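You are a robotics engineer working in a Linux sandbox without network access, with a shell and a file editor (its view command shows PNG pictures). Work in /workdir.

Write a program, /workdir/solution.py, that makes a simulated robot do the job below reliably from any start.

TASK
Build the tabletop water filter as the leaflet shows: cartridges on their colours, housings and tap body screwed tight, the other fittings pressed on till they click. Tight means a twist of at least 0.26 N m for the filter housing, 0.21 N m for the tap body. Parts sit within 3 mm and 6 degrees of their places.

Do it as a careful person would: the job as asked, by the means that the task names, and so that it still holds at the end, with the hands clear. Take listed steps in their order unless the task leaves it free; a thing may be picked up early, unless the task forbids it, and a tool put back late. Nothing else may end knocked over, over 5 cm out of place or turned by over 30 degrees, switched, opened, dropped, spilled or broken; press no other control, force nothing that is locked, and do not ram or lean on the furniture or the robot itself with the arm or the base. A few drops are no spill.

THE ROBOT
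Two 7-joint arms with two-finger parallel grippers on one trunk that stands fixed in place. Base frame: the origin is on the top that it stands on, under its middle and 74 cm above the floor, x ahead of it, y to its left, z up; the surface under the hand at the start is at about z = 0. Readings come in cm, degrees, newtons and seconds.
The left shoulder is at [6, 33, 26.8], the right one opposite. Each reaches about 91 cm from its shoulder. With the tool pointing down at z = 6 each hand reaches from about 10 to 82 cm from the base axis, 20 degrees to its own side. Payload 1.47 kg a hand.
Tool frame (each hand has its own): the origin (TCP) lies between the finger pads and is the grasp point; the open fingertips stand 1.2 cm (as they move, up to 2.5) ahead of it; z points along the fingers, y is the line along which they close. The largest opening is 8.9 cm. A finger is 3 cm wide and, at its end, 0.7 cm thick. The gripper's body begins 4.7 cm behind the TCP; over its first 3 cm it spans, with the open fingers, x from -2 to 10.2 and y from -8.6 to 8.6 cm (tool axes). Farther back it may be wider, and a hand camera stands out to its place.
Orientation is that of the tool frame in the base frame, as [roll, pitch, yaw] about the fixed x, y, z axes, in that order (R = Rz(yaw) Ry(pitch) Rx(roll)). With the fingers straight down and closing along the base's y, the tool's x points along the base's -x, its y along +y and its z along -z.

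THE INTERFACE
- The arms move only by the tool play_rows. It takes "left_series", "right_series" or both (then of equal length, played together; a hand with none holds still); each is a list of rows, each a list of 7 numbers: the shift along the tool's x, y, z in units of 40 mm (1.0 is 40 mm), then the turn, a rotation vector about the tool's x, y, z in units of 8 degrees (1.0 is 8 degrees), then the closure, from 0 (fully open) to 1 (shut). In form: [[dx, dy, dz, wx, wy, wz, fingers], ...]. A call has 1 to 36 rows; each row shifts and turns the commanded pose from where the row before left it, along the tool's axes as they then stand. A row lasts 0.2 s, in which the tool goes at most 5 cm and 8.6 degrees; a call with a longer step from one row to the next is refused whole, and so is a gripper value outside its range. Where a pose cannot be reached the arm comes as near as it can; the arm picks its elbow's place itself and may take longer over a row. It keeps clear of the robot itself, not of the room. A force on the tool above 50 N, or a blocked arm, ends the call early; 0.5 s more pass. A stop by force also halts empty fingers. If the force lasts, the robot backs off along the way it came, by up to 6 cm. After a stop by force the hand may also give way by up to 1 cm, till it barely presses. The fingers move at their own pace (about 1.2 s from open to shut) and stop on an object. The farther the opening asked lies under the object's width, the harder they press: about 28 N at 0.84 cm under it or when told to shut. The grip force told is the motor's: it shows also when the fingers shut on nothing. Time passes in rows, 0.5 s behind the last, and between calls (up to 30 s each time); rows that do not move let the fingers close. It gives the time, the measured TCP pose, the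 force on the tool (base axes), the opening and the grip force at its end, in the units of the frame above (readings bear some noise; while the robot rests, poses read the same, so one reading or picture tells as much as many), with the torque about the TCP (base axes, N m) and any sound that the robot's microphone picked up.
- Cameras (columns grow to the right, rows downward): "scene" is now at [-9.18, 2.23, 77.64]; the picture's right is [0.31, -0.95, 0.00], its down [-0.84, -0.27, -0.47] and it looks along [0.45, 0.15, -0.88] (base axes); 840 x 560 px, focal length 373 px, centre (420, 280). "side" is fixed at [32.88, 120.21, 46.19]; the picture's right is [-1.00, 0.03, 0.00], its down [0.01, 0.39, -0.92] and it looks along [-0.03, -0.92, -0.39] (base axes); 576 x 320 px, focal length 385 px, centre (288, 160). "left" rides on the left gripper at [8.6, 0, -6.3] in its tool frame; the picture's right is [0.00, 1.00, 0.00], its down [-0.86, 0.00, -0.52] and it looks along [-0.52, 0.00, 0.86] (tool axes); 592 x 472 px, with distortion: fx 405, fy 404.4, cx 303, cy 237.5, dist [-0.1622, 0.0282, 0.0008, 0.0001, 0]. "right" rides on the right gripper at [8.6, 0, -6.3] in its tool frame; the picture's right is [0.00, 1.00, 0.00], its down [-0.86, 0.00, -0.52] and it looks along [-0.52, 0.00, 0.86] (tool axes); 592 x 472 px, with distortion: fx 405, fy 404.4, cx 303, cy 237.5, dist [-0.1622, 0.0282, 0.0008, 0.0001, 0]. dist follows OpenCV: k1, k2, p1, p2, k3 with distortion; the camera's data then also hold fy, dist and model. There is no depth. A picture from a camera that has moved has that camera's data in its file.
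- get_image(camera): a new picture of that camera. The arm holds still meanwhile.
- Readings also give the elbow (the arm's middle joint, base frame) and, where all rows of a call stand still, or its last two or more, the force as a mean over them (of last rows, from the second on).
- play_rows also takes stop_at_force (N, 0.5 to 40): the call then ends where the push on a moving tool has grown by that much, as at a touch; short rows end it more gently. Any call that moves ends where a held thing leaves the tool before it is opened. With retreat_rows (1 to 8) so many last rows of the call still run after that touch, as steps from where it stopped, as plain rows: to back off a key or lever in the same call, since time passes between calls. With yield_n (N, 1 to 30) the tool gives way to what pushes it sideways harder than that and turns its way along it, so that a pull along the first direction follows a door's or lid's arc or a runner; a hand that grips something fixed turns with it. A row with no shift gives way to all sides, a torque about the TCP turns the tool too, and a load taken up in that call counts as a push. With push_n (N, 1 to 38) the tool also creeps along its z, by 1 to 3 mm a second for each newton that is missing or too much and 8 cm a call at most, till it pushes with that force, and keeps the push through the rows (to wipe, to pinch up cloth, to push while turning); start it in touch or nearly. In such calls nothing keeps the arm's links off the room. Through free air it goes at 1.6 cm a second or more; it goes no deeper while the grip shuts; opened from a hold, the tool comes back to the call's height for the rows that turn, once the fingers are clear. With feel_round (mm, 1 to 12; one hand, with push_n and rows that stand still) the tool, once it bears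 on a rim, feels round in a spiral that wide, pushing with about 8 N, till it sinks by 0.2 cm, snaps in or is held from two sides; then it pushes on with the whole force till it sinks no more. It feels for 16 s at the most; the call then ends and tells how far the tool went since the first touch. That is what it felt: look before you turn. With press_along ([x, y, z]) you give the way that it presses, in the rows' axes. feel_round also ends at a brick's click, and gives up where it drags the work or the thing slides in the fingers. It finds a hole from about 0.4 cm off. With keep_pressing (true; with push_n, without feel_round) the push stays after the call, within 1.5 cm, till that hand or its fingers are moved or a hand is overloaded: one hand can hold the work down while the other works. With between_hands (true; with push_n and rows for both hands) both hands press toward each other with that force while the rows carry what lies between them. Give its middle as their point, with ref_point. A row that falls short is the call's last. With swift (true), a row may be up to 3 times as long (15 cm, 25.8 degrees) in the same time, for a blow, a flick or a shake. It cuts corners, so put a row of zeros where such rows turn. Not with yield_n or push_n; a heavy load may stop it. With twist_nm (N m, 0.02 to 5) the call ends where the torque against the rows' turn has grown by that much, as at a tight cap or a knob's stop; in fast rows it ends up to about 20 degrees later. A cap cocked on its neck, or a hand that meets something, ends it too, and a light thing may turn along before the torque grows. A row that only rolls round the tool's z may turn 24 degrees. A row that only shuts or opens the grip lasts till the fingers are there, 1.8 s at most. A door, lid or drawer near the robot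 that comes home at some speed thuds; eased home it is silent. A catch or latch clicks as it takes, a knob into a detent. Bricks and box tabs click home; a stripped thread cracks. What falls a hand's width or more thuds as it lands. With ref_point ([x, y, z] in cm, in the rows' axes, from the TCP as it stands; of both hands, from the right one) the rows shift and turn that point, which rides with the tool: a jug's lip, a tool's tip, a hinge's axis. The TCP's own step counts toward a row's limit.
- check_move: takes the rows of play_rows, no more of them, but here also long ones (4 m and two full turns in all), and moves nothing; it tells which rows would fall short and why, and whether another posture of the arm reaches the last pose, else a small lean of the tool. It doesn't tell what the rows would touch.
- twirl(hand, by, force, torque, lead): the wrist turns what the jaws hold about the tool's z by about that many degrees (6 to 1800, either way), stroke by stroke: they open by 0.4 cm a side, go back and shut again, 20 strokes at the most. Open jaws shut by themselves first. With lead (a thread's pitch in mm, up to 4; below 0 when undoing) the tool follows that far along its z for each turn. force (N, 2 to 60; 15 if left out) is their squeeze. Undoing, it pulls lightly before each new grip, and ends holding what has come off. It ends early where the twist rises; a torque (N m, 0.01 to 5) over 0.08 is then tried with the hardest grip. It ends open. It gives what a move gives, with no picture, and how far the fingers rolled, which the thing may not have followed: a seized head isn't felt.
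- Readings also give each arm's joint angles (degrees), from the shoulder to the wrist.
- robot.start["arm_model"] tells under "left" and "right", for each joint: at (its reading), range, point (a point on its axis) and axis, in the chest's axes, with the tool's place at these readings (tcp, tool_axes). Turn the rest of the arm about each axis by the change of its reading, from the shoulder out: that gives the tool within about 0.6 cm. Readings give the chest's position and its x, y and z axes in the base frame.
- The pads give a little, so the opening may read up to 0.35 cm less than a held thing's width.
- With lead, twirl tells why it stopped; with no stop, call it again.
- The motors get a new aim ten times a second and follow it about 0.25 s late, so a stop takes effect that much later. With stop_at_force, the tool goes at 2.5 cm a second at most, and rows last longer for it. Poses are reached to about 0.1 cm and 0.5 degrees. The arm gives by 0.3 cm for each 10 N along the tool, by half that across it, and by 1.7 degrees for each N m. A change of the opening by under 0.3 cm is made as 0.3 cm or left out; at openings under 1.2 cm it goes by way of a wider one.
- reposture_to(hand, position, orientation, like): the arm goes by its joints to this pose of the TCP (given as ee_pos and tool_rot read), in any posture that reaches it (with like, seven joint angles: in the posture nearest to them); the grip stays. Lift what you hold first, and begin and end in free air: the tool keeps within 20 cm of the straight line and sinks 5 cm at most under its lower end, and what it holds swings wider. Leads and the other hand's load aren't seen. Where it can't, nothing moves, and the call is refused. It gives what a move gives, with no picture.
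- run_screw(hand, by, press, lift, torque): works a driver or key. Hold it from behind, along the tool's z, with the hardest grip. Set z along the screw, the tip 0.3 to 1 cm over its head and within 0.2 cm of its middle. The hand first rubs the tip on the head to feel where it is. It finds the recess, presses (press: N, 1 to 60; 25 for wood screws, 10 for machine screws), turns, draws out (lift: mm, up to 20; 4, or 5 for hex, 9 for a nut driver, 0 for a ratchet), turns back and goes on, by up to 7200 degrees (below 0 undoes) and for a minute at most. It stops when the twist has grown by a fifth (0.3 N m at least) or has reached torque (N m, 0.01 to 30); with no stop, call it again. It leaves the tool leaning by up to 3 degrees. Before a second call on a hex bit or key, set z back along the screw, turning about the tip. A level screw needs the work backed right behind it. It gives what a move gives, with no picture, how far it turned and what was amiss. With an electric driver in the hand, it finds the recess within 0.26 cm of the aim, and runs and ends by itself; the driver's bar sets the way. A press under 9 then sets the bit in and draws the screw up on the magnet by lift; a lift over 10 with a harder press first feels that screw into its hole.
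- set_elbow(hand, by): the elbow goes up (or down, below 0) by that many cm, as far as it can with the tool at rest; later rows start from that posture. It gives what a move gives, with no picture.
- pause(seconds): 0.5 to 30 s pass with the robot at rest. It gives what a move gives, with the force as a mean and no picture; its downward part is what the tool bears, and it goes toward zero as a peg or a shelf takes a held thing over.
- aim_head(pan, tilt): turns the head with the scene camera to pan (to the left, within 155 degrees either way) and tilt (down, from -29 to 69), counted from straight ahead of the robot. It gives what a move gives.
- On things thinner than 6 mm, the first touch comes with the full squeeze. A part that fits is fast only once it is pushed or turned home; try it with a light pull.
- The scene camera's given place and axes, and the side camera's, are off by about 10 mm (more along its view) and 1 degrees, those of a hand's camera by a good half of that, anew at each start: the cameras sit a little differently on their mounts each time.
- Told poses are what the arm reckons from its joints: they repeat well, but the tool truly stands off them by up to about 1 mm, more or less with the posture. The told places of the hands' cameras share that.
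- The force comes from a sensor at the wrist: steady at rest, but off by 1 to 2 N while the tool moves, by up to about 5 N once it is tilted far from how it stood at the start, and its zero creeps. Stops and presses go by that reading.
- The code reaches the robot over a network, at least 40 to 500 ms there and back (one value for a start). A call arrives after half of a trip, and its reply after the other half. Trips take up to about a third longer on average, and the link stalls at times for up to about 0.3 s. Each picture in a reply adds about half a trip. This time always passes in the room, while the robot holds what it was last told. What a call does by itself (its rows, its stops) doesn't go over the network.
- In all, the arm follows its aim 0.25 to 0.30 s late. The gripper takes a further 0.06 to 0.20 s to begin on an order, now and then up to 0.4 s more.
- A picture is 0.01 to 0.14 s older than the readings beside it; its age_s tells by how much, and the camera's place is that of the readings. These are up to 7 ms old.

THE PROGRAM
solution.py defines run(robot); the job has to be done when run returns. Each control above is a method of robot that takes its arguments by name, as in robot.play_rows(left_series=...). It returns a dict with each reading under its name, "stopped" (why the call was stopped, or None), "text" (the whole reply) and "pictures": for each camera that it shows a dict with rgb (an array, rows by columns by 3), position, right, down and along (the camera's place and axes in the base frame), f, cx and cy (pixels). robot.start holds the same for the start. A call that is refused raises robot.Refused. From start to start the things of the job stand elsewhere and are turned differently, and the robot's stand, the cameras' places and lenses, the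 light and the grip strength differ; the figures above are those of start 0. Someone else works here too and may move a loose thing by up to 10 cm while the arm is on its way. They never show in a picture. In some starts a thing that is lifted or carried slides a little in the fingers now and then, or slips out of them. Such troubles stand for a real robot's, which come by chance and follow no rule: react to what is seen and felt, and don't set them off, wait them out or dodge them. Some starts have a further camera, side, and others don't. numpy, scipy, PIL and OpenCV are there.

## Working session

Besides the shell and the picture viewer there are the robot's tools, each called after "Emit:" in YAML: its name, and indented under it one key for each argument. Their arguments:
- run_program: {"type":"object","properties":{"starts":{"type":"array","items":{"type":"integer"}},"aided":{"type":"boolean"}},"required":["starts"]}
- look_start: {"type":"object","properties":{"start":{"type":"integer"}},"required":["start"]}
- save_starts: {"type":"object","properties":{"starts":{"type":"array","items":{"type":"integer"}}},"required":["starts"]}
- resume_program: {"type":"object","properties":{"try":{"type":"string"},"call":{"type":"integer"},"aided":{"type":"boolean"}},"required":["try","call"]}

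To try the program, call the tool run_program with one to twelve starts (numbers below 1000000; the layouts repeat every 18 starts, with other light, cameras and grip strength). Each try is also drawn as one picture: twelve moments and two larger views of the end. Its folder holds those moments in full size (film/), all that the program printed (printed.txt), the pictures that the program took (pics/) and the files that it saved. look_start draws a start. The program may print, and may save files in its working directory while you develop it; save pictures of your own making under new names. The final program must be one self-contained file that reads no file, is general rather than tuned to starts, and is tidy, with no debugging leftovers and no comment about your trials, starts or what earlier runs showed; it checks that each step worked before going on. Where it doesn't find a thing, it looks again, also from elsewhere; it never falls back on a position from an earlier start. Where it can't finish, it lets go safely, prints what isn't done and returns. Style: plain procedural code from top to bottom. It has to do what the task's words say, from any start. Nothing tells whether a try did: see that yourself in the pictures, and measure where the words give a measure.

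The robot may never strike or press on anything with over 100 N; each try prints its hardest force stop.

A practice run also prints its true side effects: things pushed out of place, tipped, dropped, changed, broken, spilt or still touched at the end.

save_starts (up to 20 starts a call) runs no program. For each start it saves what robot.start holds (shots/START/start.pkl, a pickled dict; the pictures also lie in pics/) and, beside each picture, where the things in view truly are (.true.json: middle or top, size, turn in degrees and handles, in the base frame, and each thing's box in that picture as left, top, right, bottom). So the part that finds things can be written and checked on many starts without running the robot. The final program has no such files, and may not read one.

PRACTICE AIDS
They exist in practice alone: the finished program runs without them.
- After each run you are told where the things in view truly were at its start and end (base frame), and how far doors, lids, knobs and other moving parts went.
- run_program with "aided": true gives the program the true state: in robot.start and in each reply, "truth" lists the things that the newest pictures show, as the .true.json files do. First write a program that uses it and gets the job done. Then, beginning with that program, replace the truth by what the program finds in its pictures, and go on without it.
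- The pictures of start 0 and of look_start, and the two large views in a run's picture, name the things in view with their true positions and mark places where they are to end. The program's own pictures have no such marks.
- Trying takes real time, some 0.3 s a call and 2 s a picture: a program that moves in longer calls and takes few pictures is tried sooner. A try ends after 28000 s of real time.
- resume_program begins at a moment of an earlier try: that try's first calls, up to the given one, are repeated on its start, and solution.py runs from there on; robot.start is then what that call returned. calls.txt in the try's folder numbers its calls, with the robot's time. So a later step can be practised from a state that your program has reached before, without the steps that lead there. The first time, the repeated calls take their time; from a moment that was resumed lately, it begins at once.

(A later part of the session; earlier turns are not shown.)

```bash
cd /workdir; cat build.py; cat ed.py; sed -n 1,520p solution.py
```

```text
import sys,glob,re
src=''.join(open(f).read().rstrip('\n')+'\n\n' for f in sorted(glob.glob('/workdir/src/*.py'))).rstrip('\n')+'\n'
open('/workdir/core.py','w').write(src)
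if len(sys.argv)>1: src+=open('/workdir/dev.py').read()+'\n'+open(sys.argv[1]).read()
else:
    src=''.join(l for l in src.splitlines(True) if not l.lstrip().startswith('note('))
    assert not re.search(r'note\(|said\(|true_rel|_TN',src)
compile(src,'solution.py','exec')
open('/workdir/solution.py','w').write(src)
def sub(f,a,b,n=1):
    f='/workdir/src/'+f; s=open(f).read(); assert s.count(a)>=1,(f,a[:60]); assert n==0 or s.count(a)==n,(f,a[:60],s.count(a)); open(f,'w').write(s.replace(a,b))
def cut(f,a,b,new):
    f='/workdir/src/'+f; s=open(f).read(); i=s.index(a); j=s.index(b,i) if b else len(s); open(f,'w').write(s[:i]+new+s[j:])
"""Builds the tabletop water filter as its leaflet shows.

Lengths are in cm and angles in degrees. Poses are 4 x 4 matrices in the robot's base frame.
"""
import time
from contextlib import suppress
from functools import lru_cache
from itertools import islice, pairwise, product, takewhile

import cv2
import numpy as np
from scipy.spatial.transform import Rotation

HANDS = ("left", "right")
SIDE = {"left": 1, "right": -1}
OTHER = {"left": "right", "right": "left"}
FULL_OPEN = 8.89
UP = np.array([0.0, 0.0, 1.0])

S = {}  # all that the program knows at the moment


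class Trouble(Exception):
    """A step did not work."""


class Moved(Exception):
    """A thing was seen to lie otherwise than was thought."""


class Lost(Exception):
    """A thing is neither in the fingers nor where it was."""


class Halt(Exception):
    """To go on might do harm."""


# ---------------------------------------------------------------- poses

def turn(axis, degrees):
    """The pose that turns about an axis through the origin."""
    x, y, z = np.asarray(axis, float) / np.linalg.norm(axis)
    k = np.array([[0, -z, y], [z, 0, -x], [-y, x, 0]])
    pose = np.eye(4)
    pose[:3, :3] += np.sin(np.radians(degrees)) * k + (1 - np.cos(np.radians(degrees))) * k @ k
    return pose


def shift(x, y, z):
    pose = np.eye(4)
    pose[:3, 3] = x, y, z
    return pose


def placed(x, y, z, yaw=0.0):
    return shift(x, y, z) @ turn(UP, yaw)


def about(point, degrees):
    """The pose that turns about the upright through a point."""
    return placed(*point, degrees) @ shift(*-point)


def raised(pose, height, slant=UP):
    return shift(*(height * slant)) @ pose


def inverse(pose):
    back = np.eye(4)
    back[:3, :3] = pose[:3, :3].T
    back[:3, 3] = -pose[:3, :3].T @ pose[:3, 3]
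    return back


def carry(pose, points):
    return points @ pose[:3, :3].T + pose[:3, 3]


def nudged(pose, change):
    """The pose shifted by change[:3] and turned by the rotation vector change[3:], in its own axes."""
    step = shift(*change[:3])
    step[:3, :3] = cv2.Rodrigues(np.radians(np.asarray(change[3:], float)))[0]
    return pose @ step


def turn_vector(matrix):
    return np.degrees(cv2.Rodrigues(np.ascontiguousarray(matrix[:3, :3]))[0].ravel())


def wrap(degrees):
    return (degrees + 180) % 360 - 180


def bearing(vector):
    return np.degrees(np.arctan2(vector[1], vector[0]))


def heading(degrees):
    return np.array([np.cos(np.radians(degrees)), np.sin(np.radians(degrees)), 0.0])


def pointing_down(point, yaw, tilt=0.0):
    """A tool pose with the camera's side toward yaw; tilt lifts that side."""
    return placed(*point, yaw) @ turn((0, 1, 0), -tilt) @ np.diag([1.0, -1.0, -1.0, 1.0])


# ---------------------------------------------------------------- the robot's shape

def read_pose(hand):
    pose = shift(*S["reading"][hand + "_ee_pos"])
    pose[:3, :3] = Rotation.from_euler("xyz", S["reading"][hand + "_tool_rot"], degrees=True).as_matrix()
    return pose


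def tool(hand):
    """The tool's pose: by the newest picture if nothing has moved since, or else as read."""
    return S["fine"][hand] if hand in S["fine"] else read_pose(hand)


def joints(hand):
    return np.array(S["reading"][hand + "_joint angles"], float)


def opening(hand):
    return S["reading"][hand + "_opening"]


def felt(hand):
    """The force and the torque on the tool, beyond what was read when it was last tared."""
    return np.r_[S["reading"][hand + "_contact_force"], S["reading"][hand + "_torque"]] - S[hand]["zero"]


def tare(hand):
    S[hand]["zero"] = S[hand]["zero"] + felt(hand)


def fingertip(width):
    """How far the fingertips stand ahead of the TCP at this opening."""
    return np.sqrt(5.5 ** 2 - (width / 2 - 0.9) ** 2) - 3.0


def learn_arms(start):
    for hand in HANDS:
        model = start["arm_model"][hand]
        chest = np.array(start["chest position"], float)
        axes = np.array(model["axis"], float)
        axes /= np.linalg.norm(axes, axis=1)[:, None]
        rest = shift(*(model["tcp"] + chest))
        rest[:3, :3] = Rotation.from_matrix(np.array(model["tool_axes"]).T).as_matrix()
        cross = np.array([[[0, -z, y], [z, 0, -x], [-y, x, 0]] for x, y, z in axes])
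        S[hand] = {"at": np.array(model["at"]), "range": np.array(model["range"]), "rest": rest,
                   "points": np.array(model["point"]) + chest, "axes": axes, "cross": cross,
                   "grip": FULL_OPEN, "load": None, "zero": np.zeros(6), "mount": MOUNT, "bias": np.eye(4),
                   "finger margin": 90, "white": np.ones(3, np.float32)}
    S["margin"] = MARGINS[0]
    choose_park(PARKS[0])


def forward(hand, angles):
    """The tool's pose and each joint's point and axis at these joint angles."""
    arm = S[hand]
    change = np.radians(angles - arm["at"])[:, None, None]
    turns = np.eye(3) + np.sin(change) * arm["cross"] + (1 - np.cos(change)) * (arm["cross"] @ arm["cross"])
    steps = np.zeros((7, 4, 4))
    steps[:, :3, :3], steps[:, 3, 3] = turns, 1
    steps[:, :3, 3] = arm["points"] - np.einsum("nij,nj->ni", turns, arm["points"])
    for k in range(1, 7):
        steps[k] = steps[k - 1] @ steps[k]
    points = np.einsum("nij,nj->ni", steps[:, :3, :3], arm["points"]) + steps[:, :3, 3]
    return steps[6] @ arm["rest"], points, np.einsum("nij,nj->ni", steps[:, :3, :3], arm["axes"])


def solve(hand, angles, goal, rounds=6):
    """The joint angles nearest to the given ones that reach the goal, or None."""
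    for _ in range(rounds):
        pose, points, axes = forward(hand, angles)
        miss = np.r_[(goal[:3, 3] - pose[:3, 3]) / 30, np.radians(turn_vector(goal @ inverse(pose)))]
        size = np.linalg.norm(miss)
        if size < 0.004:
            return angles
        arms = (pose[:3, 3] - points) / 30
        sweep = axes[:, [1, 2, 0]] * arms[:, [2, 0, 1]] - axes[:, [2, 0, 1]] * arms[:, [1, 2, 0]]
        jacobian = np.hstack([sweep, axes])
        step = jacobian @ np.linalg.solve(jacobian.T @ jacobian + 5e-4 * np.eye(6), miss)
        angles = angles + np.degrees(step * min(1, 0.5 / np.abs(step).max()))
    return None


def joint_margin(hand, angles):
    low, high = S[hand]["range"].T
    return min((angles - low).min(), (high - angles).min())


def arm_balls(hand, angles):
    """Balls (x, y, z, radius) that hold the arm: 5 for the column, 4 for the shoulder, 7 to the elbow, 9 to the flange."""
    pose, points, axes = forward(hand, angles)
    shoulder, elbow, wrist = points[1], points[3], points[4]
    upper = (points[2] - shoulder) / np.linalg.norm(points[2] - shoulder)
    fore = axes[4] * np.sign(axes[4] @ (wrist - elbow))
    bulge = -SIDE[hand] * axes[1]
    balls = [(shoulder - UP * 20.8, 7.5), (shoulder - (1.5, 0, 20.3), 7.3), (shoulder - UP * 14.5, 6.7),
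             (shoulder - UP * 9.5, 6.7), (shoulder - UP * 4.5, 6.9), (shoulder, 5.8),
             (shoulder + 7 * bulge, 6.0), (shoulder + 8 * bulge + 7 * upper, 5.5),
             (shoulder + 6 * bulge + 13 * upper, 5.5)]
    balls += [(shoulder + k * upper, 5.5) for k in (12, 18, 24)]
    balls += [(elbow + k * axes[3], 5.5) for k in (-5, 0, 5)] + [(wrist - 30 * fore, 5.5)]
    balls += [(wrist - k * fore, 5.0) for k in (24, 18, 12, 6, 0)]
    balls += [((wrist + pose[:3, 3] - 24.7 * pose[:3, 2]) / 2, 5.0)]
    balls += [(pose[:3, 3] - k * pose[:3, 2], 4.4) for k in (25, 20, 15)]
    return pose, np.array([[*centre, radius] for centre, radius in balls])


MARGINS = ((1, 2.2), (1, 0.9), (0.2, 0.4), (-0.4, 0.6))  # room from the robot, and more from its arms; the roomiest first
MAST = np.array([[0, 0, 2, 6.8], [0, 0, 6, 6.5], [0, 0, 10, 6.0], [5, 0, 10.5, 3.5]]
                + [[-0.15 * k, 0, 11 + k, 3.5] for k in range(5, 66, 5)], float)


@lru_cache(maxsize=200)
def gripper_points(width):
    """Points on the gripper's skin in the tool frame: those of the fingers, and those of the rest."""
    tip, half = fingertip(width), width / 2
    fingers = [(x, side * (half + out), tip - back)
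               for back, thick in ((0, 0.7), (0.8, 1.45), (1.7, 1.45), (2.6, 1.45), (3.5, 1.45), (4.4, 1.45))
               for x in (-1.5, -0.75, 0, 0.75, 1.5) for out in (0, thick) for side in (-1, 1)]
    swing = np.radians(54.15) - np.arcsin((half - 0.9) / 5.5)
    heel, knee = np.array([half + 1.45, tip - 4.4]), np.array([3.5 + 5.3 * np.cos(swing), 5.3 * np.sin(swing) - 8.95])
    rest = [(x, side * y, z) for part in np.linspace(1 / 6, 1, 6) for y, z in [heel + part * (knee - heel)]
            for x in np.array([-1, 0, 1]) * (1.5 if part < 0.7 else 0.9) for side in (-1, 1)]
    rest += [(x, y, -5.0) for x in (-1.8, 0, 1.8) for y in np.linspace(-5.2, 5.2, 7)]
    for z, wide, long in ((-7.7, 2.4, 5.4), (-9.5, 3.3, 5.2), (-12, 3.9, 4.6)):
        rest += [(wide * np.cos(a), long * np.sin(a), z) for a in np.radians(np.arange(0, 360, 22.5))]
    rest += [(x, y, z) for x, z in ((6.9, -5.9), (9.0, -4.65), (10.3, -6.7), (8.2, -8.0), (-5.5, -10.5), (-5.5, -14.5))
             for y in (-1.4, 0, 1.4)]
    rest += [(x, 0, z) for x, z in ((6.5, -9.5), (5.0, -11.0))]
    return np.array(fingers, float), np.array(rest, float)


def hand_points(width, load=None):
    return np.vstack(gripper_points(width) + (() if load is None else (load,)))


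def standing_balls(hand, angles):
    """Balls round an arm that stands still, with its gripper."""
    pose, balls = arm_balls(hand, angles)
    spots = np.array([(0, 0, -9, 5), (0, 5, -5, 4), (0, -5, -5, 4), (0, 4, 0, 2.5), (0, -4, 0, 2.5), (9, 0, -7, 3)], float)
    moving = np.vstack([balls[5:], np.c_[carry(pose, spots[:, :3]), spots[:, 3]]])
    return np.vstack([balls[:5], moving + (0, 0, 0, S["margin"][1])])


def self_gap(hand, angles, points, others):
    """The least distance of the arm and the given tool points from the rest of the robot, and the arm's balls."""
    pose, balls = arm_balls(hand, angles)
    skin = carry(pose, points)
    fixed = np.vstack([others, balls[:5], balls[5:12] + (0, 0, 0, 0.7 * S["margin"][1])])
    gap = (np.linalg.norm(skin[:, None] - fixed[:, :3], axis=2) - fixed[:, 3]).min()
    for moving, still in ((balls[9:], others), (balls[19:], balls[:9])):
        apart = np.linalg.norm(moving[:, None, :3] - still[:, :3], axis=2) - moving[:, 3:] - still[:, 3]
        gap = min(gap, apart.min())
    return gap, balls


# ---------------------------------------------------------------- moving

CELL, MAP_CORNER, MAP_SHAPE = 0.25, np.array([-60.0, -120.0]), (640, 960)
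TRAVEL_HEIGHT = 12.5  # what travels stays above every loose thing
ROLL_LIMIT = 165  # of the last joint
PARKS = (115, 160)  # bearings at which an idle arm's shoulder bulges away from the middle of the table


def cells(points):
    index = ((points[..., :2] - MAP_CORNER) / CELL).astype(int)
    return np.clip(index[..., 0], 0, MAP_SHAPE[0] - 1), np.clip(index[..., 1], 0, MAP_SHAPE[1] - 1)


def widened(heights, margin):
    size = 2 * int(round(margin / CELL)) + 1
    return cv2.dilate(heights, cv2.getStructuringElement(cv2.MORPH_ELLIPSE, (size, size)))


def headroom(heights, points):
    """How far the points stay above the height map at the least (over the last axis of a stack)."""
    return (points[..., 2] - heights[cells(points)]).min(axis=-1)


def polar(hand, pose):
    """A pose as bearing and distance from the shoulder, height, lean (two numbers) and yaw, both from the bearing."""
    offset = pose[:3, 3] - S[hand]["points"][1]
    local = turn(UP, -bearing(offset)) @ pose
    lean = np.cross(-UP, local[:3, 2])
    angle = np.degrees(np.arctan2(np.linalg.norm(lean), -local[2, 2]))
    lean *= angle / max(np.linalg.norm(lean), 1e-9)
    yaw = bearing((nudged(np.eye(4), np.r_[0, 0, 0, -lean]) @ local)[:3, 0])
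    return np.array([bearing(offset), np.hypot(*offset[:2]), pose[2, 3], lean[0], lean[1], yaw])


def from_polar(hand, values):
    around, distance, height, lean_x, lean_y, yaw = values
    x, y, _ = S[hand]["points"][1] + distance * heading(around)
    return nudged(placed(x, y, height, around), (0, 0, 0, lean_x, lean_y, 0)) @ pointing_down((0, 0, 0), yaw)


def rows_apart(start, goal, step=4.9):
    return max(np.linalg.norm((goal - start)[:3, 3]) / step, np.linalg.norm(turn_vector(inverse(start) @ goal)) / 8.4)


def line(start, goal, step=4.9):
    """Poses on the straight way to the goal, a row apart."""
    way, rotation = goal[:3, 3] - start[:3, 3], turn_vector(inverse(start) @ goal)
    count = int(rows_apart(start, goal, step)) + 1
    return [shift(*(way * k / count)) @ nudged(start, np.r_[0, 0, 0, rotation * k / count])
            for k in range(1, count + 1)]


def through(start, corners):
    """Poses on the straight ways from corner to corner, a row apart."""
    poses = [start]
    for corner in corners:
        if np.abs(corner - poses[-1]).max() > 1e-3:
            poses += line(poses[-1], corner)
    return poses[1:]


def roll_sense(hand):
    """1 where the last joint turns the tool about its z, -1 where against it."""
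    return np.sign(S[hand]["axes"][6] @ S[hand]["rest"][:3, 2])


def lean(pose):
    return np.degrees(np.arccos(np.clip(-pose[2, 2], -1, 1)))


def posture(hand, pose):
    """The joint angles that put the tool at the pose with the elbow up, or None."""
    angles, place = np.array([0, 0, 0, 100.0, 0, 80, 0]), polar(hand, pose)
    if place[1] > 84:
        return None
    home = polar(hand, forward(hand, angles)[0])
    angles[0] = np.sign(S[hand]["axes"][0][2]) * wrap(place[0] - home[0])
    angles[6] = roll_sense(hand) * home[5]
    for part in (0.5, 1):
        angles = solve(hand, angles, from_polar(hand, [place[0], *(home + part * (place - home))[1:5], 0]), 12)
        if angles is None:
            return None
    angles[6] = wrap(angles[6] + turn_vector(inverse(forward(hand, angles)[0]) @ pose)[2] * roll_sense(hand))
    return angles if abs(angles[6]) < ROLL_LIMIT else None


def is_clear(hand, angles, points, others, room):
    """Whether the arm keeps off its joints' ends, the rest of the robot and the room."""
    if angles is None or joint_margin(hand, angles) < 6:
        return False
    apart, balls = self_gap(hand, angles, points[::3], others)
    return apart > S["margin"][0] and headroom(room["widest"], balls[12:, :3] - balls[12:, 3:] * UP) > 0.5


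def follow(hand, angles, poses, points, others, room):
    """The joint angles after rows through the poses, or None where the arm cannot go or would touch something."""
    for pose in poses:
        angles = None if angles is None else solve(hand, angles, pose)
        if not is_clear(hand, angles, points, others, room):
            return None
    return angles


def rest_of_robot(hand):
    return np.vstack([MAST, standing_balls(OTHER[hand], joints(OTHER[hand]))])


def lacking_height(pose, points, room, floor):
    """How far the tool has to be raised to be above the floor and well above all that is under it."""
    skin = carry(pose, points)
    return max(2.2 - headroom(room["wide"], skin), floor - skin[:, 2].min())


def exits(pose, points, room, extra):
    """The ways from a pose to the height of travel, as corners: straight up, or first back along a leaning tool."""
    ways = [[pose]]
    for lift in sorted({max(1.5 - headroom(room["roomy"], carry(pose, points)), 0), 0}, reverse=True):
        back = line(raised(pose, lift), raised(pose, lift) @ shift(0, 0, -11), 1)
        if lean(pose) > 10 and all(headroom(room["roomy"], carry(spot, points)) > 0.5 for spot in back):
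            ways.append([pose, raised(pose, lift), back[-1]])
    return [way + [raised(way[-1], max(lacking_height(way[-1], points, room, TRAVEL_HEIGHT) + extra, 0))] for way in ways]


def sweep(stops, step):
    """Joint angles on the even way from stop to stop, at most step apart."""
    return [angles for first, last in pairwise(stops)
            for angles in np.linspace(first, last, int(np.abs((last - first) * (1, 1, 1, 1, 1, 1, 0.4)).max() / step) + 2)[1:]]


def route(hand, start, angles, goal, points, room, others):
    """A free way to the goal: poses up, stops in joint angles, poses down, and the angles at its end; or None."""
    if np.linalg.norm((goal - start)[:2, 3]) < 6 and np.linalg.norm(turn_vector(inverse(start) @ goal)) < 35:
        level = line(raised(start, max(goal[2, 3] - start[2, 3], 0)), raised(goal, max(start[2, 3] - goal[2, 3], 0)), 1)
        lift = max(0.8 - min(headroom(room["near"], carry(pose, points)) for pose in level), 0)
        poses = through(start, [raised(start, level[0][2, 3] + lift - start[2, 3]), raised(level[-1], lift), goal])
        end = follow(hand, angles, poses, points, others, room)
        if end is not None:
            return poses, [], [], end
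    for extra in (0.5, 5, 12):
        for out, into in product(exits(start, points, room, extra), exits(goal, points, room, extra)):
            up, down = through(start, out), through(into[-1], into[::-1])
            first, last = follow(hand, angles, up, points, others, room), posture(hand, into[-1])
            end = follow(hand, last, down, points, others, room)
            if first is None or end is None:
                continue
            for stops in ([first, last], [first, np.r_[first[0], last[1:]], last], [first, np.r_[last[0], first[1:]], last]):
                if all(lacking_height(forward(hand, angles)[0], points, room, TRAVEL_HEIGHT) < 0.7
                       and is_clear(hand, angles, points, others, room) for angles in sweep(stops, 6)):
                    return up, stops, down, end
    return None


def command(name, **arguments):
    """Calls one of the robot's controls and keeps its readings."""
    try:
        S["reading"], S["fine"] = getattr(S["robot"], name)(**arguments), {}
    except S["robot"].Refused as refusal:
        raise Trouble("a move was refused: %s" % refusal) from None
    S["heard"] += str(S["reading"].get("heard") or "")
    if "left the tool" in (S["reading"].get("stopped") or ""):
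        raise Lost("it has slipped out of the fingers")
    return S["reading"]


def rows_through(start, poses, width):
    rows = []
    for pose in poses:
        step = inverse(start) @ pose
        closure = np.clip(1 - width / FULL_OPEN, 0, 1)
        rows.append([float(value) for value in (*step[:3, 3] / 4, *turn_vector(step) / 8, closure)])
        start = pose
    return rows


def play(hand, poses, **options):
    """Takes the tool through the poses; returns why it stopped early, or None."""
    for first in range(0, len(poses), 34):
        part = poses[first:first + 34]
        part = line(tool(hand), part[0], 4.98) + part[1:]
        reply = command("play_rows", **{hand + "_series": rows_through(tool(hand), part, S[hand]["grip"])}, **options)
        if reply["stopped"]:
            return reply["stopped"]
    return None


def check_free(hand, stopped):
    """Checks that a move through free air has met nothing; the robot also stops by itself short of its own body."""
    if stopped and "near" not in stopped:
        S["bumps"] += 1
        raise (Halt if S["bumps"] > 2 else Trouble)("the %s arm has met something" % hand)


def go(hand, poses):
    """Takes the tool through the poses in free air; returns whether it got to the last."""
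    if poses:
        check_free(hand, play(hand, poses + poses[-1:]))
    return not poses or np.linalg.norm(tool(hand)[:3, 3] - poses[-1][:3, 3]) < 0.6


def swing(hand, angles, halvings=3):
    """Takes the arm by its joints to the angles, in shorter swings if a long one is refused; returns whether it could."""
    pose = forward(hand, angles)[0]
    rotation = Rotation.from_matrix(pose[:3, :3]).as_euler("xyz", degrees=True)
    try:
        reply = command("reposture_to", hand=hand, position=pose[:3, 3].tolist(), orientation=rotation.tolist(),
                        like=angles.tolist())
    except Trouble:
        return halvings > 0 and all(swing(hand, stop, halvings - 1) for stop in ((joints(hand) + angles) / 2, angles))
    check_free(hand, reply["stopped"])
    return not reply["stopped"]


def tool_points(hand):
    return hand_points(max(S[hand]["grip"], opening(hand)), S[hand]["load"])


def free_way(hand, goal, margins=MARGINS):
    """A route from where the arm is, with the first of the margins that allows one."""
    for S["margin"] in margins:
        way = route(hand, tool(hand), joints(hand), goal, tool_points(hand), S["room"], rest_of_robot(hand))
        if way:
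            return way
    return None


def park_pose(hand):
    return from_polar(hand, [SIDE[hand] * S["park"], 42, 44, 0, 0, 0])


def choose_park(around):
    S["park"] = around
    for hand in HANDS:
        S[hand]["parked"] = posture(hand, park_pose(hand))


def back_off(hand):
    """Moves the tool a little, the way that takes the arm farthest from the rest of the robot."""
    start, points, others, options = tool(hand), tool_points(hand), rest_of_robot(hand), []
    for *step, roll in product((-2.5, 0, 2.5), (-2.5, 0, 2.5), (0, 2.5), (-25, 0, 25)):
        poses = line(start, shift(*step) @ start @ turn(UP, roll), 1)
        angles = solve(hand, joints(hand), poses[-1], 12)
        if (angles is not None and joint_margin(hand, angles) > 6
                and all(headroom(S["room"]["near"], carry(pose, points)) > 0.3 for pose in poses)):
            options.append((self_gap(hand, angles, points, others)[0], poses))
    if options:
        play(hand, max(options, key=lambda option: option[0])[1], stop_at_force=8)


def drive(hand, up, stops, down, end):
    """Follows a route, in rows if the posture stays good that way, or else by joints; returns whether it got through."""
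    corners = [tool(hand)] + up
    for pose, beyond in pairwise(forward(hand, angles)[0] for angles in sweep(stops, 1)):
        corners += [pose] if rows_apart(corners[-1], beyond) > 1 else []
    poses = through(tool(hand), corners + [forward(hand, last)[0] for last in stops[-1:]] + down)
    by_rows = follow(hand, joints(hand), poses, tool_points(hand), rest_of_robot(hand), S["room"])
    if not stops or by_rows is not None and np.abs(by_rows - end).max() < 20:
        return go(hand, poses)
    return go(hand, up) and all(swing(hand, angles) for angles in sweep(stops, 80)) and go(hand, down)
```

```bash
cd /workdir; sed -n 521,1010p solution.py
```

```text
def travel(hand, goal, detour=True):
    """Takes the tool to the goal through free air; out of a tight spot it backs off first, or goes by way of its park."""
    for attempt in range(4):
        way = free_way(hand, goal)
        if way and drive(hand, *way):
            return
        if detour and attempt == 1:
            park(hand)
        elif detour and attempt > 1 and not way:
            break
        else:
            back_off(hand)
    raise Trouble("there is no free way for the %s hand" % hand)


def is_parked(hand):
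    return np.linalg.norm(tool(hand)[:3, 3] - park_pose(hand)[:3, 3]) < 2


def park(hand):
    """Takes the arm out of the way."""
    if not is_parked(hand):
        travel(hand, park_pose(hand), False)


def make_room(hand):
    """Parks the other arm; a hand that is close to that arm's shoulder is taken away first."""
    if not is_parked(OTHER[hand]) and np.linalg.norm((tool(hand)[:3, 3] - S[OTHER[hand]]["points"][1])[:2]) < 35:
        with suppress(Trouble):
            park(hand)
    park(OTHER[hand])


# ---------------------------------------------------------------- the shapes of things
# A solid is (colour, corner points, core line); a shape is a set of convex solids.

def rod(colour, start, end, radius, end_radius=None, sides=36):
    start, end = np.array(start, float), np.array(end, float)
    axis = (end - start) / np.linalg.norm(end - start)
    across = np.cross(axis, (0, 1, 0) if abs(axis[1]) < 0.9 else (1, 0, 0))
    across /= np.linalg.norm(across)
    angles = np.arange(sides)[:, None] * 2 * np.pi / sides
    circle = np.cos(angles) * across + np.sin(angles) * np.cross(axis, across)
    return colour, np.vstack([start + radius * circle, end + (end_radius or radius) * circle]), (start, end)


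def lathe(*sections, at=(0, 0)):
    """Upright round solids, each given as (colour, bottom, top, radius[, radius at the top])."""
    return [rod(colour, (*at, bottom), (*at, top), *radii) for colour, bottom, top, *radii in sections]


def block(colour, low, high):
    corners = np.array([(x, y, z) for x in (low[0], high[0]) for y in (low[1], high[1]) for z in (low[2], high[2])], float)
    middle, half = corners.mean(axis=0), np.ptp(corners, axis=0) / 2
    along = np.where(half == half.max(), half - np.median(half), 0)
    return colour, corners, (middle - along, middle + along)


def hoop(colour, inner, outer, bottom, top, at=(0, 0), count=12):
    solids = []
    for k in range(count):
        rays = np.array([heading(360 * (k + part) / count) for part in np.linspace(0, 1, 4)])
        corners = np.vstack([rays * radius + (*at, z) for radius in (inner, outer) for z in (bottom, top)])
        solids.append((colour, corners, (corners[0], corners[3])))
    return solids


def frame(colour, length, width, wall, bottom, top, at=(0, 0)):
    (x, y), a, b = at, length / 2, width / 2
    return ([block(colour, (x - a, y + k, bottom), (x + a, y + k + wall, top)) for k in (-b, b - wall)]
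            + [block(colour, (x + k, y - b, bottom), (x + k + wall, y + b, top)) for k in (-a, a - wall)])


def beneath(solid, depth):
    """The solid, to be drawn before whatever stands on it."""
    return solid[0], solid[1], (np.array([0.0, 0.0, -depth]), np.array([0.0, 0.0, -depth - 1]))


def shape(solids):
    points = np.vstack([solid[1] for solid in solids])
    ends = np.cumsum([len(solid[1]) for solid in solids])
    middle = (points.min(axis=0) + points.max(axis=0)) / 2
    return {"points": points, "spans": list(zip(np.r_[0, ends[:-1]], ends)), "middle": middle,
            "colours": [solid[0] for solid in solids], "cores": np.array([solid[2] for solid in solids], float),
            "radius": np.linalg.norm(points - middle, axis=1).max()}


def cartridge_shape(colour, pleats):
    return shape(lathe(("hole", -0.01, 0, 0.65), (colour, 0, 1.6, 1.9), (pleats, 1.6, 7.6, 1.8),
                       (colour, 7.6, 9.2, 1.9), ("hole", 9.2, 9.21, 0.65)))


def elbow_shape(colour):
    return shape(lathe(("hole", -0.01, 0, 0.55), (colour, 0, 3.1, 0.9), (colour, 3.1, 3.4, 0.9, 0.65))
                 + [rod(colour, (0, -0.6, 2.5), (0, -1.9, 2.5), 0.7), rod("white", (0, -1.9, 2.5), (0, -2.2, 2.5), 0.6)])


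def spout_shape():
    bend = [(3.35 - 3.35 * np.cos(a), 0, 7.0 + 3.35 * np.sin(a)) for a in np.radians(np.arange(0, 181, 15))]
    path = [(0, 0, 2.6)] + bend + [(6.7, 0, 6.15)]
    return shape(lathe(("chrome", 0, 2.2, 0.98), ("chrome", 2.2, 2.6, 0.98, 0.6))
                 + [rod("chrome", a, b, 0.6, sides=16) for a, b in zip(path, path[1:])]
                 + lathe(("black", 5.1, 6.15, 0.65), at=(6.7, 0)))


TOP, DECK = 3.8, 3.75  # heights of the base's marks and of its deck
SOCKETS = {"yellow": (-11.9, 3.3), "black": (-3.4, 3.3), "green": (5.1, 3.3)}
STUBS = {"red": (-13.9, -4.2), "orange": (-9.4, -4.2), "grey": (-4.4, -4.2), "blue": (0.6, -4.2), "pink": (12.93, 3.3)}
STUD, WELL_FRAME = (5.6, -4.2), (12.3, -4.02)
PEGS = [(4.0, 8.45), (-9.0, 8.55), (-9.0, -0.4), (-9.55, -8.4), (-4.05, -8.4)]  # on the right tray; the first bears the spout


def base_marks():
    solids = []
    for colour, at in STUBS.items():
        solids += [beneath(lathe((colour, TOP, TOP + 0.02, 1.19), at=at)[0], 100)]
        solids += lathe(("white", TOP, TOP + 1.2, 0.5), ("white", TOP + 1.2, TOP + 1.32, 0.5, 0.4), at=at)
    for colour, (x, y) in SOCKETS.items():
        solids += [beneath(block(colour, (x - 2.98, -0.94, TOP), (x + 2.98, 0.14, TOP + 0.02)), 100),
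                   beneath(lathe((colour, TOP, TOP + 0.05, 2.1), at=(x, y))[0], 100)]
        solids += hoop("white", 2.1, 2.34, TOP, TOP + 1.3, (x, y))
        solids += lathe((colour, TOP, TOP + 2.15, 0.6), (colour, TOP + 2.15, TOP + 2.35, 0.6, 0.4), at=(x, y))
    return (solids + lathe(("yellow", TOP, TOP + 1.55, 0.58), at=STUD)
            + frame("deck", 7.4, 6.4, 0.3, TOP, TOP + 0.5, WELL_FRAME))


def tray_shape(fittings):
    corners = np.array([(*(heading(a)[:2] * 1.3 + np.sign(heading(a)[:2]) * 11.35), z)
                        for a in np.arange(5, 360, 10) for z in (0, 0.5)])
    rim = [beneath(solid, 100) for solid in frame("tray", 25.1, 25.1, 0.4, 0.5, 0.8)]
    return shape([beneath(("tray", corners, None), 200)] + rim + fittings)


def grid_shape(bottom):
    slits = [block("hole", (x - 0.19, -2.08, 1.41), (x + 0.19, 2.08, 1.42)) for x in 0.68 * np.arange(-3.5, 4)]
    plate = block("black", (-2.83, -2.36, bottom), (2.83, 2.36, 1.42))
    return shape([beneath(plate, 50)] + [beneath(slit, 25) for slit in slits]
                 + lathe(("black", 1.42, 2.62, 0.62), ("rim", 2.62, 2.63, 0.57), at=(2.06, 0)))


def finger_shape(width):
    tip, solids = fingertip(width) - 0.2, []
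    for side in (-1, 1):
        for colour, back, thick, ahead in (("finger", 3.8, 0.72, 0), ("deck", 7.0, 1.1, 0.9), ("deck", 9.0, 3.5, 4.5)):
            inner, outer = sorted((side * width / 2, side * (width / 2 + thick)))
            solids.append(block(colour, (-1.45, inner, tip - back), (1.45, outer, tip - ahead)))
    return shape(solids)


SHAPES = {
    "base": shape([beneath(block("deck", (-16.4, -7.7, 0), (16.6, 7.3, DECK)), 200)] + base_marks()),
    "marks": shape(base_marks()),
    "socket": shape(lathe(("white", 0.4, 1.35, 2.3))),
    "ring tray": tray_shape([block("tray", (-11.8, y - 0.25, 0.5), (11.8, y + 0.25, 1.2)) for y in (-10.05, -7.65)]),
    "peg tray": tray_shape([block("tray", (6.45, y - 0.25, 0.5), (11.05, y + 0.25, 1.2)) for y in (-9.7, -8.1)]
                           + lathe(("grey", 0.5, 5.55, 0.69), at=(10.7, 8.55))
                           + [lathe(("grey", 0.5, 1.55, 0.48), at=at)[0] for at in PEGS]),
    "ring": shape(hoop("red", 2.49, 2.8, 0, 0.42, count=24)),
    "yellow cartridge": cartridge_shape("yellow", "pleats"),
    "black cartridge": cartridge_shape("black", "black"),
    "green cartridge": cartridge_shape("green", "pleats"),
    "housing": shape(lathe(("blue", 0, 1.35, 2.78), ("clear", 1.35, 7.3, 2.7), ("blue", 7.3, 9.65, 2.8),
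                           ("blue", 9.65, 10.2, 2.8, 2.1))),
    "drip well": shape(frame("grey", 6.54, 5.54, 0.3, 0, 1.56) + frame("rim", 6.55, 5.55, 0.19, 1.69, 1.74)
                       + [beneath(block("grey", (-3.27, -2.77, 0), (3.27, 2.77, 0.1)), 50)]),
    "tap washer": shape(lathe(("black", 0, 0.46, 1.9), ("black", 0.46, 0.6, 1.9, 1.76), ("face", 0.6, 0.61, 1.76),
                              ("bore", 0.61, 0.62, 0.66))),
    "mineral cartridge": shape(lathe(("hole", -0.01, 0, 0.52), ("pink", 0, 2.4, 1.6), ("white", 2.4, 6.4, 1.61),
                                     ("pink", 6.4, 7.8, 1.6), ("pink", 7.8, 8.4, 1.6, 1.07))),
    "drip grid": grid_shape(0),
    "seated drip grid": grid_shape(1.4),
    "tap body": shape(lathe(("hole", -0.01, 0, 0.7), ("chrome", 0, 4.63, 1.4), ("chrome", 4.63, 5.0, 1.4, 1.07),
                            ("yellow", 5.0, 6.3, 0.5))),
    "flow knob": shape(lathe(("hole", -0.01, 0, 0.52), ("blue", 0, 1.95, 1.4), ("blue", 1.95, 2.24, 1.4, 1.12))),
    "gauge": shape(lathe(("hole", -0.01, 0, 0.52), ("yellow", 0, 1.8, 0.88), ("chrome", 1.8, 3.25, 2.0),
                         ("chrome", 3.25, 3.41, 2.0, 1.89), ("face", 3.41, 3.42, 1.89))),
    "orange elbow": elbow_shape("orange"),
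    "red elbow": elbow_shape("red"),
    "spout": spout_shape(),
}


# ---------------------------------------------------------------- seeing

WIDTH, HEIGHT = 720, 560  # of a picture without its distortion
MOUNT = np.array([[0, -0.8558, -0.5173, 8.62], [1, 0, 0, 0], [0, -0.5173, 0.8558, -6.35], [0, 0, 0, 1]])

COLOURS = {  # hue, saturation, its spread along and across, brightness, its spread as a logarithm
    "red": (1, 0.62, 0.16, 0.06, 0.50, 0.6), "orange": (24, 0.80, 0.10, 0.05, 0.58, 0.6),
    "yellow": (43, 0.78, 0.14, 0.06, 0.52, 0.7), "green": (141, 0.54, 0.14, 0.07, 0.35, 0.8),
    "blue": (220, 0.65, 0.14, 0.06, 0.42, 0.8), "pink": (-21, 0.44, 0.09, 0.05, 0.52, 0.6),
    "wood": (31, 0.46, 0.10, 0.04, 0.48, 0.5), "tray": (214, 0.14, 0.045, 0.035, 0.32, 0.4),
    "black": (20, 0.05, 0.14, 0.10, 0.12, 0.55), "grey": (20, 0.01, 0.06, 0.04, 0.33, 0.35),
    "white": (30, 0.04, 0.08, 0.05, 0.74, 0.28)}
WOOD = (1.3, 1.0, 0.685)  # red, green and blue of the table in white light
CONTRAST = {"black": -1, "hole": -1, "finger": -1, "white": 1, "rim": 1}  # darker or lighter than what is beside it


def colour_shares(pixels):
    """For pixels (..., 3), the chance of each of COLOURS (..., 11)."""
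    red, green, blue = np.moveaxis(np.asarray(pixels, np.float32), -1, 0)[..., None]
    value = np.maximum(np.maximum(red, green), blue) + 3
    a, b = (red - (green + blue) / 2) / value, (green - blue) * 0.866 / value
    stretch = (value - 3 - np.minimum(np.minimum(red, green), blue)) / value / (np.hypot(a, b) + 1e-6)
    a, b = a * stretch, b * stretch
    hue, saturation, along, across, light, spread = np.array(list(COLOURS.values()), np.float32).T
    cos, sin = np.cos(np.radians(hue)), np.sin(np.radians(hue))
    miss = (((a * cos + b * sin - saturation) / along) ** 2 + ((b * cos - a * sin) / across) ** 2
            + ((np.log(value / 255) - np.log(light)) / spread) ** 2)
    chance = (1 + miss / 8) ** -4
    return chance / (chance.sum(axis=-1, keepdims=True) + 0.02)


def make_view(hand, picture):
    lens = np.array([[picture["f"], 0, picture["cx"]], [0, picture["fy"], picture["cy"]], [0, 0, 1]])
    pinhole = np.array([[picture["f"], 0, WIDTH / 2], [0, picture["f"], HEIGHT / 2], [0, 0, 1]])
    x, y = cv2.initUndistortRectifyMap(lens, np.array(picture["dist"]), None, pinhole, (WIDTH, HEIGHT), cv2.CV_32FC1)
    rows, columns = picture["rgb"].shape[:2]
    image = cv2.GaussianBlur(cv2.remap(picture["rgb"], x, y, cv2.INTER_CUBIC, borderMode=cv2.BORDER_REPLICATE), (0, 0), 0.6)
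    eye = shift(*picture["position"])
    eye[:3, :3] = Rotation.from_matrix(np.array([picture["right"], picture["down"], picture["along"]]).T).as_matrix()
    return {"hand": hand, "told": eye @ inverse(MOUNT), "read": read_pose(hand), "opening": opening(hand),
            "focal": picture["f"], "image": image, "filled": (x > 3) & (x < columns - 4) & (y > 3) & (y < rows - 4)}


def look(hand):
    view = make_view(hand, S["robot"].get_image(camera=hand)["pictures"][hand])
    S["views"] = S["views"][-19:] + [view]
    S["fine"][hand] = tool_of(view)
    return view


def tool_of(view):
    """The tool's pose at a picture: the camera's told place is finer than the reading, but has a steady bias."""
    bias = S[view["hand"]]["bias"]
    pose = bias @ view["told"]
    pose[:3, 3] = view["told"][:3, 3] + bias[:3, 3]
    return pose


def camera(view):
    return tool_of(view) @ S[view["hand"]]["mount"]


def before(view, pose):
    """The pose in the camera's own frame."""
    return inverse(camera(view)) @ pose


def project(view, seen, points):
    """The pixels of a thing's points, given the thing's pose in the camera's frame."""
    points = carry(seen, points)
    return points[..., :2] / np.maximum(points[..., 2:], 0.5) * view["focal"] + (WIDTH / 2, HEIGHT / 2)


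def on_level(view, pixels, height):
    """Where the pixels' rays meet a level plane."""
    eye = camera(view)
    rays = np.c_[(pixels - (WIDTH / 2, HEIGHT / 2)) / view["focal"], np.ones(len(pixels))] @ eye[:3, :3].T
    return eye[:3, 3] + rays * ((height - eye[2, 3]) / np.minimum(rays[:, 2:], -1e-3))


def pick(image, pixels):
    spots = np.round(pixels).astype(int)
    return image[np.clip(spots[..., 1], 0, image.shape[0] - 1), np.clip(spots[..., 0], 0, image.shape[1] - 1)]


def middle(form, pose):
    return carry(pose, form["middle"])


def in_sight(view, form, pose):
    seen = before(view, pose)
    depth = middle(form, seen)[2]
    off = np.abs(project(view, seen, form["middle"]) - (WIDTH / 2, HEIGHT / 2)) - (WIDTH / 2, HEIGHT / 2)
    return depth > 2 and off.max() < form["radius"] * view["focal"] / depth


def paint(mask, view, form, seen, value):
    pixels = np.clip(project(view, seen, form["points"]), -3000, 3000).astype(np.int32)
    for first, last in form["spans"]:
        cv2.fillConvexPoly(mask, cv2.convexHull(pixels[first:last]), value)


def open_part(view, hiders=(), fingers=True):
    """The pixels that show neither the fingers nor any of the hiders (shape, pose)."""
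    hidden = np.zeros((HEIGHT, WIDTH), np.uint8)
    if fingers:
        paint(hidden, view, finger_shape(view["opening"]), inverse(S[view["hand"]]["mount"]), 1)
        hidden = cv2.dilate(hidden, np.ones((S[view["hand"]]["finger margin"],) * 2, np.uint8))
    for form, pose in hiders:
        if in_sight(view, form, pose):
            paint(hidden, view, form, before(view, pose), 1)
    return view["filled"] & (cv2.dilate(hidden, np.ones((5, 5), np.uint8)) == 0)


def outline(view, form, seen, most=300):
    """Points on a shape's visible edges, their outward normals in the picture and the colours inside of them."""
    pixels = np.clip(project(view, seen, form["points"]), -3000, 3000).astype(np.float32)
    eye, start, run = inverse(seen)[:3, 3], form["cores"][:, 0], form["cores"][:, 1] - form["cores"][:, 0]
    part = np.clip(((eye - start) * run).sum(axis=1) / ((run ** 2).sum(axis=1) + 1e-9), 0.002, 0.998)
    distance = np.linalg.norm(start + part[:, None] * run - eye, axis=1)
    labels, sides = np.zeros((HEIGHT, WIDTH), np.uint8), []
    for k in np.argsort(-distance):
        first, last = form["spans"][k]
        hull = cv2.convexHull(pixels[first:last], returnPoints=False).ravel() + first
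        cv2.fillConvexPoly(labels, (pixels[hull] * 16).astype(np.int32), int(k + 1), shift=4)
        sides.append((hull, np.append(hull[1:], hull[0]), np.full(len(hull), k)))
    tail, head, solid = np.hstack(sides)
    step = pixels[head] - pixels[tail]
    length = np.linalg.norm(step, axis=1) + 1e-6
    total = np.cumsum(length)
    along = np.arange(0, total[-1], max(1.5, total[-1] / 12 / most))
    side = np.searchsorted(total, along)
    part = (1 - (total[side] - along) / length[side])[:, None]
    normals = step[side, ::-1] * (1, -1) / length[side, None]
    spots, solid = pixels[tail[side]] + part * step[side], solid[side]
    colours = np.array([""] + form["colours"])
    inner, outer = pick(labels, spots - 1.4 * normals), pick(labels, spots + 1.8 * normals)
    keep = np.flatnonzero((inner == solid + 1) & (colours[inner] != colours[outer]) & (colours[inner] != "deck")
                          & (np.r_[np.inf, distance][outer] > distance[solid]) & pick(view["filled"], spots))
    keep = keep[np.linspace(0, len(keep) - 1, min(most, len(keep))).astype(int)]
    points = form["points"][tail[side]] * (1 - part) + form["points"][head[side]] * part
    return points[keep], normals[keep], colours[inner[keep]]


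def edges(view, spots, normals, colours, reach):
    """Along each normal: where edges lie and how well each suits the colour inside of it."""
    steps = np.arange(-reach - 2, reach + 2.5)
    lines = (spots[:, None] + steps[:, None] * normals[:, None]).astype(np.float32)
    beside = (normals[:, None, ::-1] * (0.8, -0.8)).astype(np.float32)
    samples = sum(cv2.remap(view["image"], lines + k * beside, None, cv2.INTER_LINEAR).astype(np.float32)
                  for k in (-1, 1)) * (0.5 / S[view["hand"]]["white"])
    slope = np.linalg.norm(samples[:, 2:] - samples[:, :-2], axis=2)
    left, peak, right = slope[:, :-2], slope[:, 1:-1], slope[:, 2:]
    offsets = steps[2:-2] + np.clip(0.5 * (left - right) / np.minimum(left - 2 * peak + right, -1e-6), -0.5, 0.5)
    light = samples.mean(axis=2)
    sharp = (peak / (light[:, 2:-2] + 30) / 0.16) ** 2
    contrast = np.array([CONTRAST.get(colour, 0) for colour in colours])[:, None]
    suits = np.where(contrast * (light[:, :-4] - light[:, 4:]) < 0, 0.1, 1.0)
    for k, colour in enumerate(list(COLOURS)[:6]):
        rows = colours == colour
        if rows.any():
            share = colour_shares(samples[rows])[..., k]
            suits[rows] = np.clip(0.25 + 2 * (share[:, :-4] - share[:, 4:]), 0.1, 1)
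    return offsets, ((peak >= left) & (peak > right)) * suits * sharp / (1 + sharp)


def align(items, slack, reaches):
    """Finds the changes that lay shapes on the pictures' edges.

    An item is (view, mask, shape, a function from the changes to the shape's pose in the camera's frame).
    Returns the changes, their spread, and for each item how many points were seen and how many lie on an edge.
    """
    change, stiffness = np.zeros(len(slack)), np.diag(np.asarray(slack, float) ** -2)
    spread, tally = np.array(slack, float), np.zeros((len(items), 2))
    for reach in reaches:
        found = []
        for k, (view, mask, form, seen) in enumerate(items):
            points, normals, colours = outline(view, form, seen(change), 500 if form["radius"] > 10 else 250)
            spots = project(view, seen(change), points)
            keep = pick(mask, spots)
            if keep.sum() > 5:
                points, normals, spots = points[keep], normals[keep], spots[keep]
                moves = [((project(view, seen(change + 1e-3 * step), points) - spots) * normals).sum(axis=1) / 1e-3
                         for step in np.eye(len(slack))]
                found.append((np.array(moves).T, *edges(view, spots, normals, colours[keep], reach), np.full(len(spots), k)))
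        if not found:
            break
        moves, offsets, strengths, owner = (np.concatenate(column) for column in zip(*found))
        step = np.zeros(len(slack))
        for blur in np.geomspace(reach * 0.6, max(0.7, reach * 0.2), 7):
            pull = strengths * np.exp(-0.5 * ((offsets - (moves @ step)[:, None]) / blur) ** 2)
            total = pull.sum(axis=1)
            weighted = moves.T * (total / (total + 0.2) / blur ** 2 / 8)
            aim = (pull * offsets).sum(axis=1) / (total + 1e-9)
            step = np.linalg.solve(weighted @ moves + stiffness, weighted @ aim - stiffness @ change)
        change = change + step
        spread = np.sqrt(np.diag(np.linalg.inv(weighted @ moves + stiffness)))
        support = (strengths * np.exp(-0.5 * (offsets - (moves @ step)[:, None]) ** 2 / 1.2 ** 2)).max(axis=1)
        tally = np.array([np.bincount(owner, weights, len(items)) for weights in (None, support)]).T
    return change, spread, tally


def refine(sights, form, pose, axes, slack, reaches=(8, 4, 2)):
    """Fits one thing to the (view, mask) sights; slack is its freedom along and about the given axes.

    Returns the pose, the share of its outline that lies on edges, and the spread of the result.
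    """
    def changed(change):
        return nudged(axes, change) @ inverse(axes) @ pose

    items = [(view, mask, form, lambda change, back=inverse(camera(view)): back @ changed(change)) for view, mask in sights]
    change, spread, tally = align(items, slack, reaches)
    return changed(change), tally[:, 1].sum() / (tally[:, 0].sum() + 15), spread


def learn_cast(hand, views, spots, colour):
    """Finds the colour cast of a hand's camera from spots of a known colour, if enough of them are well exposed."""
    pixels = np.vstack([pick(view["image"], shown[pick(open_part(view), shown)]) + 1.0
                        for view in views for shown in [project(view, before(view, np.eye(4)), spots)]])
    casts = pixels / pixels[:, 1:2] / colour
    good = (np.abs(np.log(casts / S[hand]["white"])).max(axis=1) < 0.25) & (pixels.max(axis=1) < 245)
    if good.sum() > 30:
        S[hand]["white"] = np.median(casts[good], axis=0).astype(np.float32)
        for view in views:
            view.pop("shares", None)


def mount_by_fingers(views):
    """A first guess of the camera's mount, from where the fingers show; they alone are dark in all pictures."""
    plain = {**views[-1], "image": np.max([view["image"] for view in views], axis=0)}
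    form, guesses, across = finger_shape(plain["opening"]), [], np.linspace(-1.2, 1.2, 5)
    for offset in product(across, across, (-1.5, 0, 1.5)):
        def seen(change, start=MOUNT @ shift(*offset)):
            return inverse(nudged(np.eye(4), change) @ start)

        change, _, tally = align([(plain, plain["filled"], form, seen)], [1] * 3 + [0.01] * 3, (30, 15, 8, 4))
        guesses.append((tally[0, 1] / (tally[0, 0] + 15), inverse(seen(change))))
    return max(guesses, key=lambda guess: guess[0])[1]


def fit_mount(views, mount, base, slack, reaches):
    """Fits the camera's mount and the base together; returns both, and the quality of the base's fit."""
    def changed(change):
        return nudged(np.eye(4), change[:6]) @ mount

    bases = [(view, open_part(view), SHAPES["base"],
              lambda change, pose=tool_of(view): inverse(pose @ changed(change)) @ nudged(base, change[6:]))
             for view in views if in_sight(view, SHAPES["base"], base)]
    fingers = [(view, view["filled"], finger_shape(view["opening"]), lambda change: inverse(changed(change)))
               for view in views[-4:]]
    change, _, tally = align(bases + fingers, slack, reaches)
    return changed(change), nudged(base, change[6:]), tally[:len(bases), 1].sum() / (tally[:len(bases), 0].sum() + 15)


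def calibrate(hand, views, base):
    """Finds how the camera sits on the hand from pictures of the fingers and of the base; returns the base's pose."""
    S[hand]["bias"] = nudged(np.eye(4), np.median(
        [np.r_[view["read"][:3, 3] - view["told"][:3, 3], turn_vector(view["read"] @ inverse(view["told"]))]
         for view in views], axis=0))
    guess, fits = mount_by_fingers(views), []
    for offset in sorted(product((0, -1.2, 1.2, -2.4, 2.4), repeat=2), key=np.linalg.norm):
        *rough, _ = fit_mount(views, guess, shift(*offset, 0) @ base,
                              [0.3, 0.3, 0.3, 1, 1, 0.01, 0.8, 0.8, 0.05, 0.05, 0.05, 3], (22, 14, 10, 8, 6))
        fits.append(fit_mount(views, *rough, [0.3, 0.3, 0.3, 1, 1, 0.6, 0.3, 0.3, 0.05, 0.05, 0.05, 1], (6, 4, 4, 2, 2)))
        if fits[-1][2] > 0.57:
            break
    S[hand]["mount"], base, _ = max(fits, key=lambda fit: fit[2])
    S[hand]["finger margin"] = 9
    return base


# ---------------------------------------------------------------- finding things

def resting(kind, tilt, spin=0):
    """A thing's rest on the ground, spun about its own axis and then tipped over toward +x."""
    pose = turn((0, 1, 0), tilt) @ turn(UP, spin)
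    return shift(*-middle(SHAPES[kind], pose)[:2], -lowest(kind, pose)) @ pose


def lowest(kind, pose):
    return carry(pose, SHAPES[kind]["points"])[:, 2].min()


STANDING, LYING, ELBOW_LYING = [(0, 0)], [(90, 0)], [(90, 6), (90, 174)]
LOOKS = {  # a telling colour, where on the thing it is, the size of that patch, and the rests as tilt and spin
    "base": ("green", (*SOCKETS["green"], TOP), 1.2, STANDING),
    "housing": ("blue", (0, 0, 9), 1.5, STANDING + LYING),
    "green cartridge": ("green", (0, 0, 8.6), 1.0, STANDING + LYING),
    "yellow cartridge": ("yellow", (0, 0, 8.6), 1.0, STANDING + LYING),
    "mineral cartridge": ("pink", (0, 0, 7.4), 0.8, STANDING + LYING),
    "ring": ("red", (0, 0, 0.2), 2.1, STANDING),
    "red elbow": ("red", (0, 0, 2), 0.7, STANDING + ELBOW_LYING),
    "orange elbow": ("orange", (0, 0, 2), 0.7, STANDING + ELBOW_LYING),
    "flow knob": ("blue", (0, 0, 1.8), 0.8, STANDING),
    "gauge": ("white", (0, 0, 3.4), 1.0, STANDING),
    "drip grid": ("black", (0, 0, 1.4), 1.5, STANDING),
    "black cartridge": ("black", (0, 0, 7), 1.2, STANDING + LYING),
    "tap washer": ("black", (0, 0, 0.5), 1.0, STANDING),
    "tap body": ("yellow", (0, 0, 5.7), 0.4, STANDING + LYING),
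    "drip well": ("grey", (0, 0, 1.0), 2.0, STANDING),
    "spout": ("black", (6.7, 0, 5.6), 0.5, [(93, 91), (93, -91)]),
}
FALLEN = {  # the same for further rests that a fall may leave
    "housing": ("blue", (0, 0, 0.7), 1.5, [(180, 0)]),
    "mineral cartridge": ("pink", (0, 0, 1), 0.8, [(180, 0)]),
    "flow knob": ("blue", (0, 0, 1.1), 0.8, LYING + [(180, 0)]),
```

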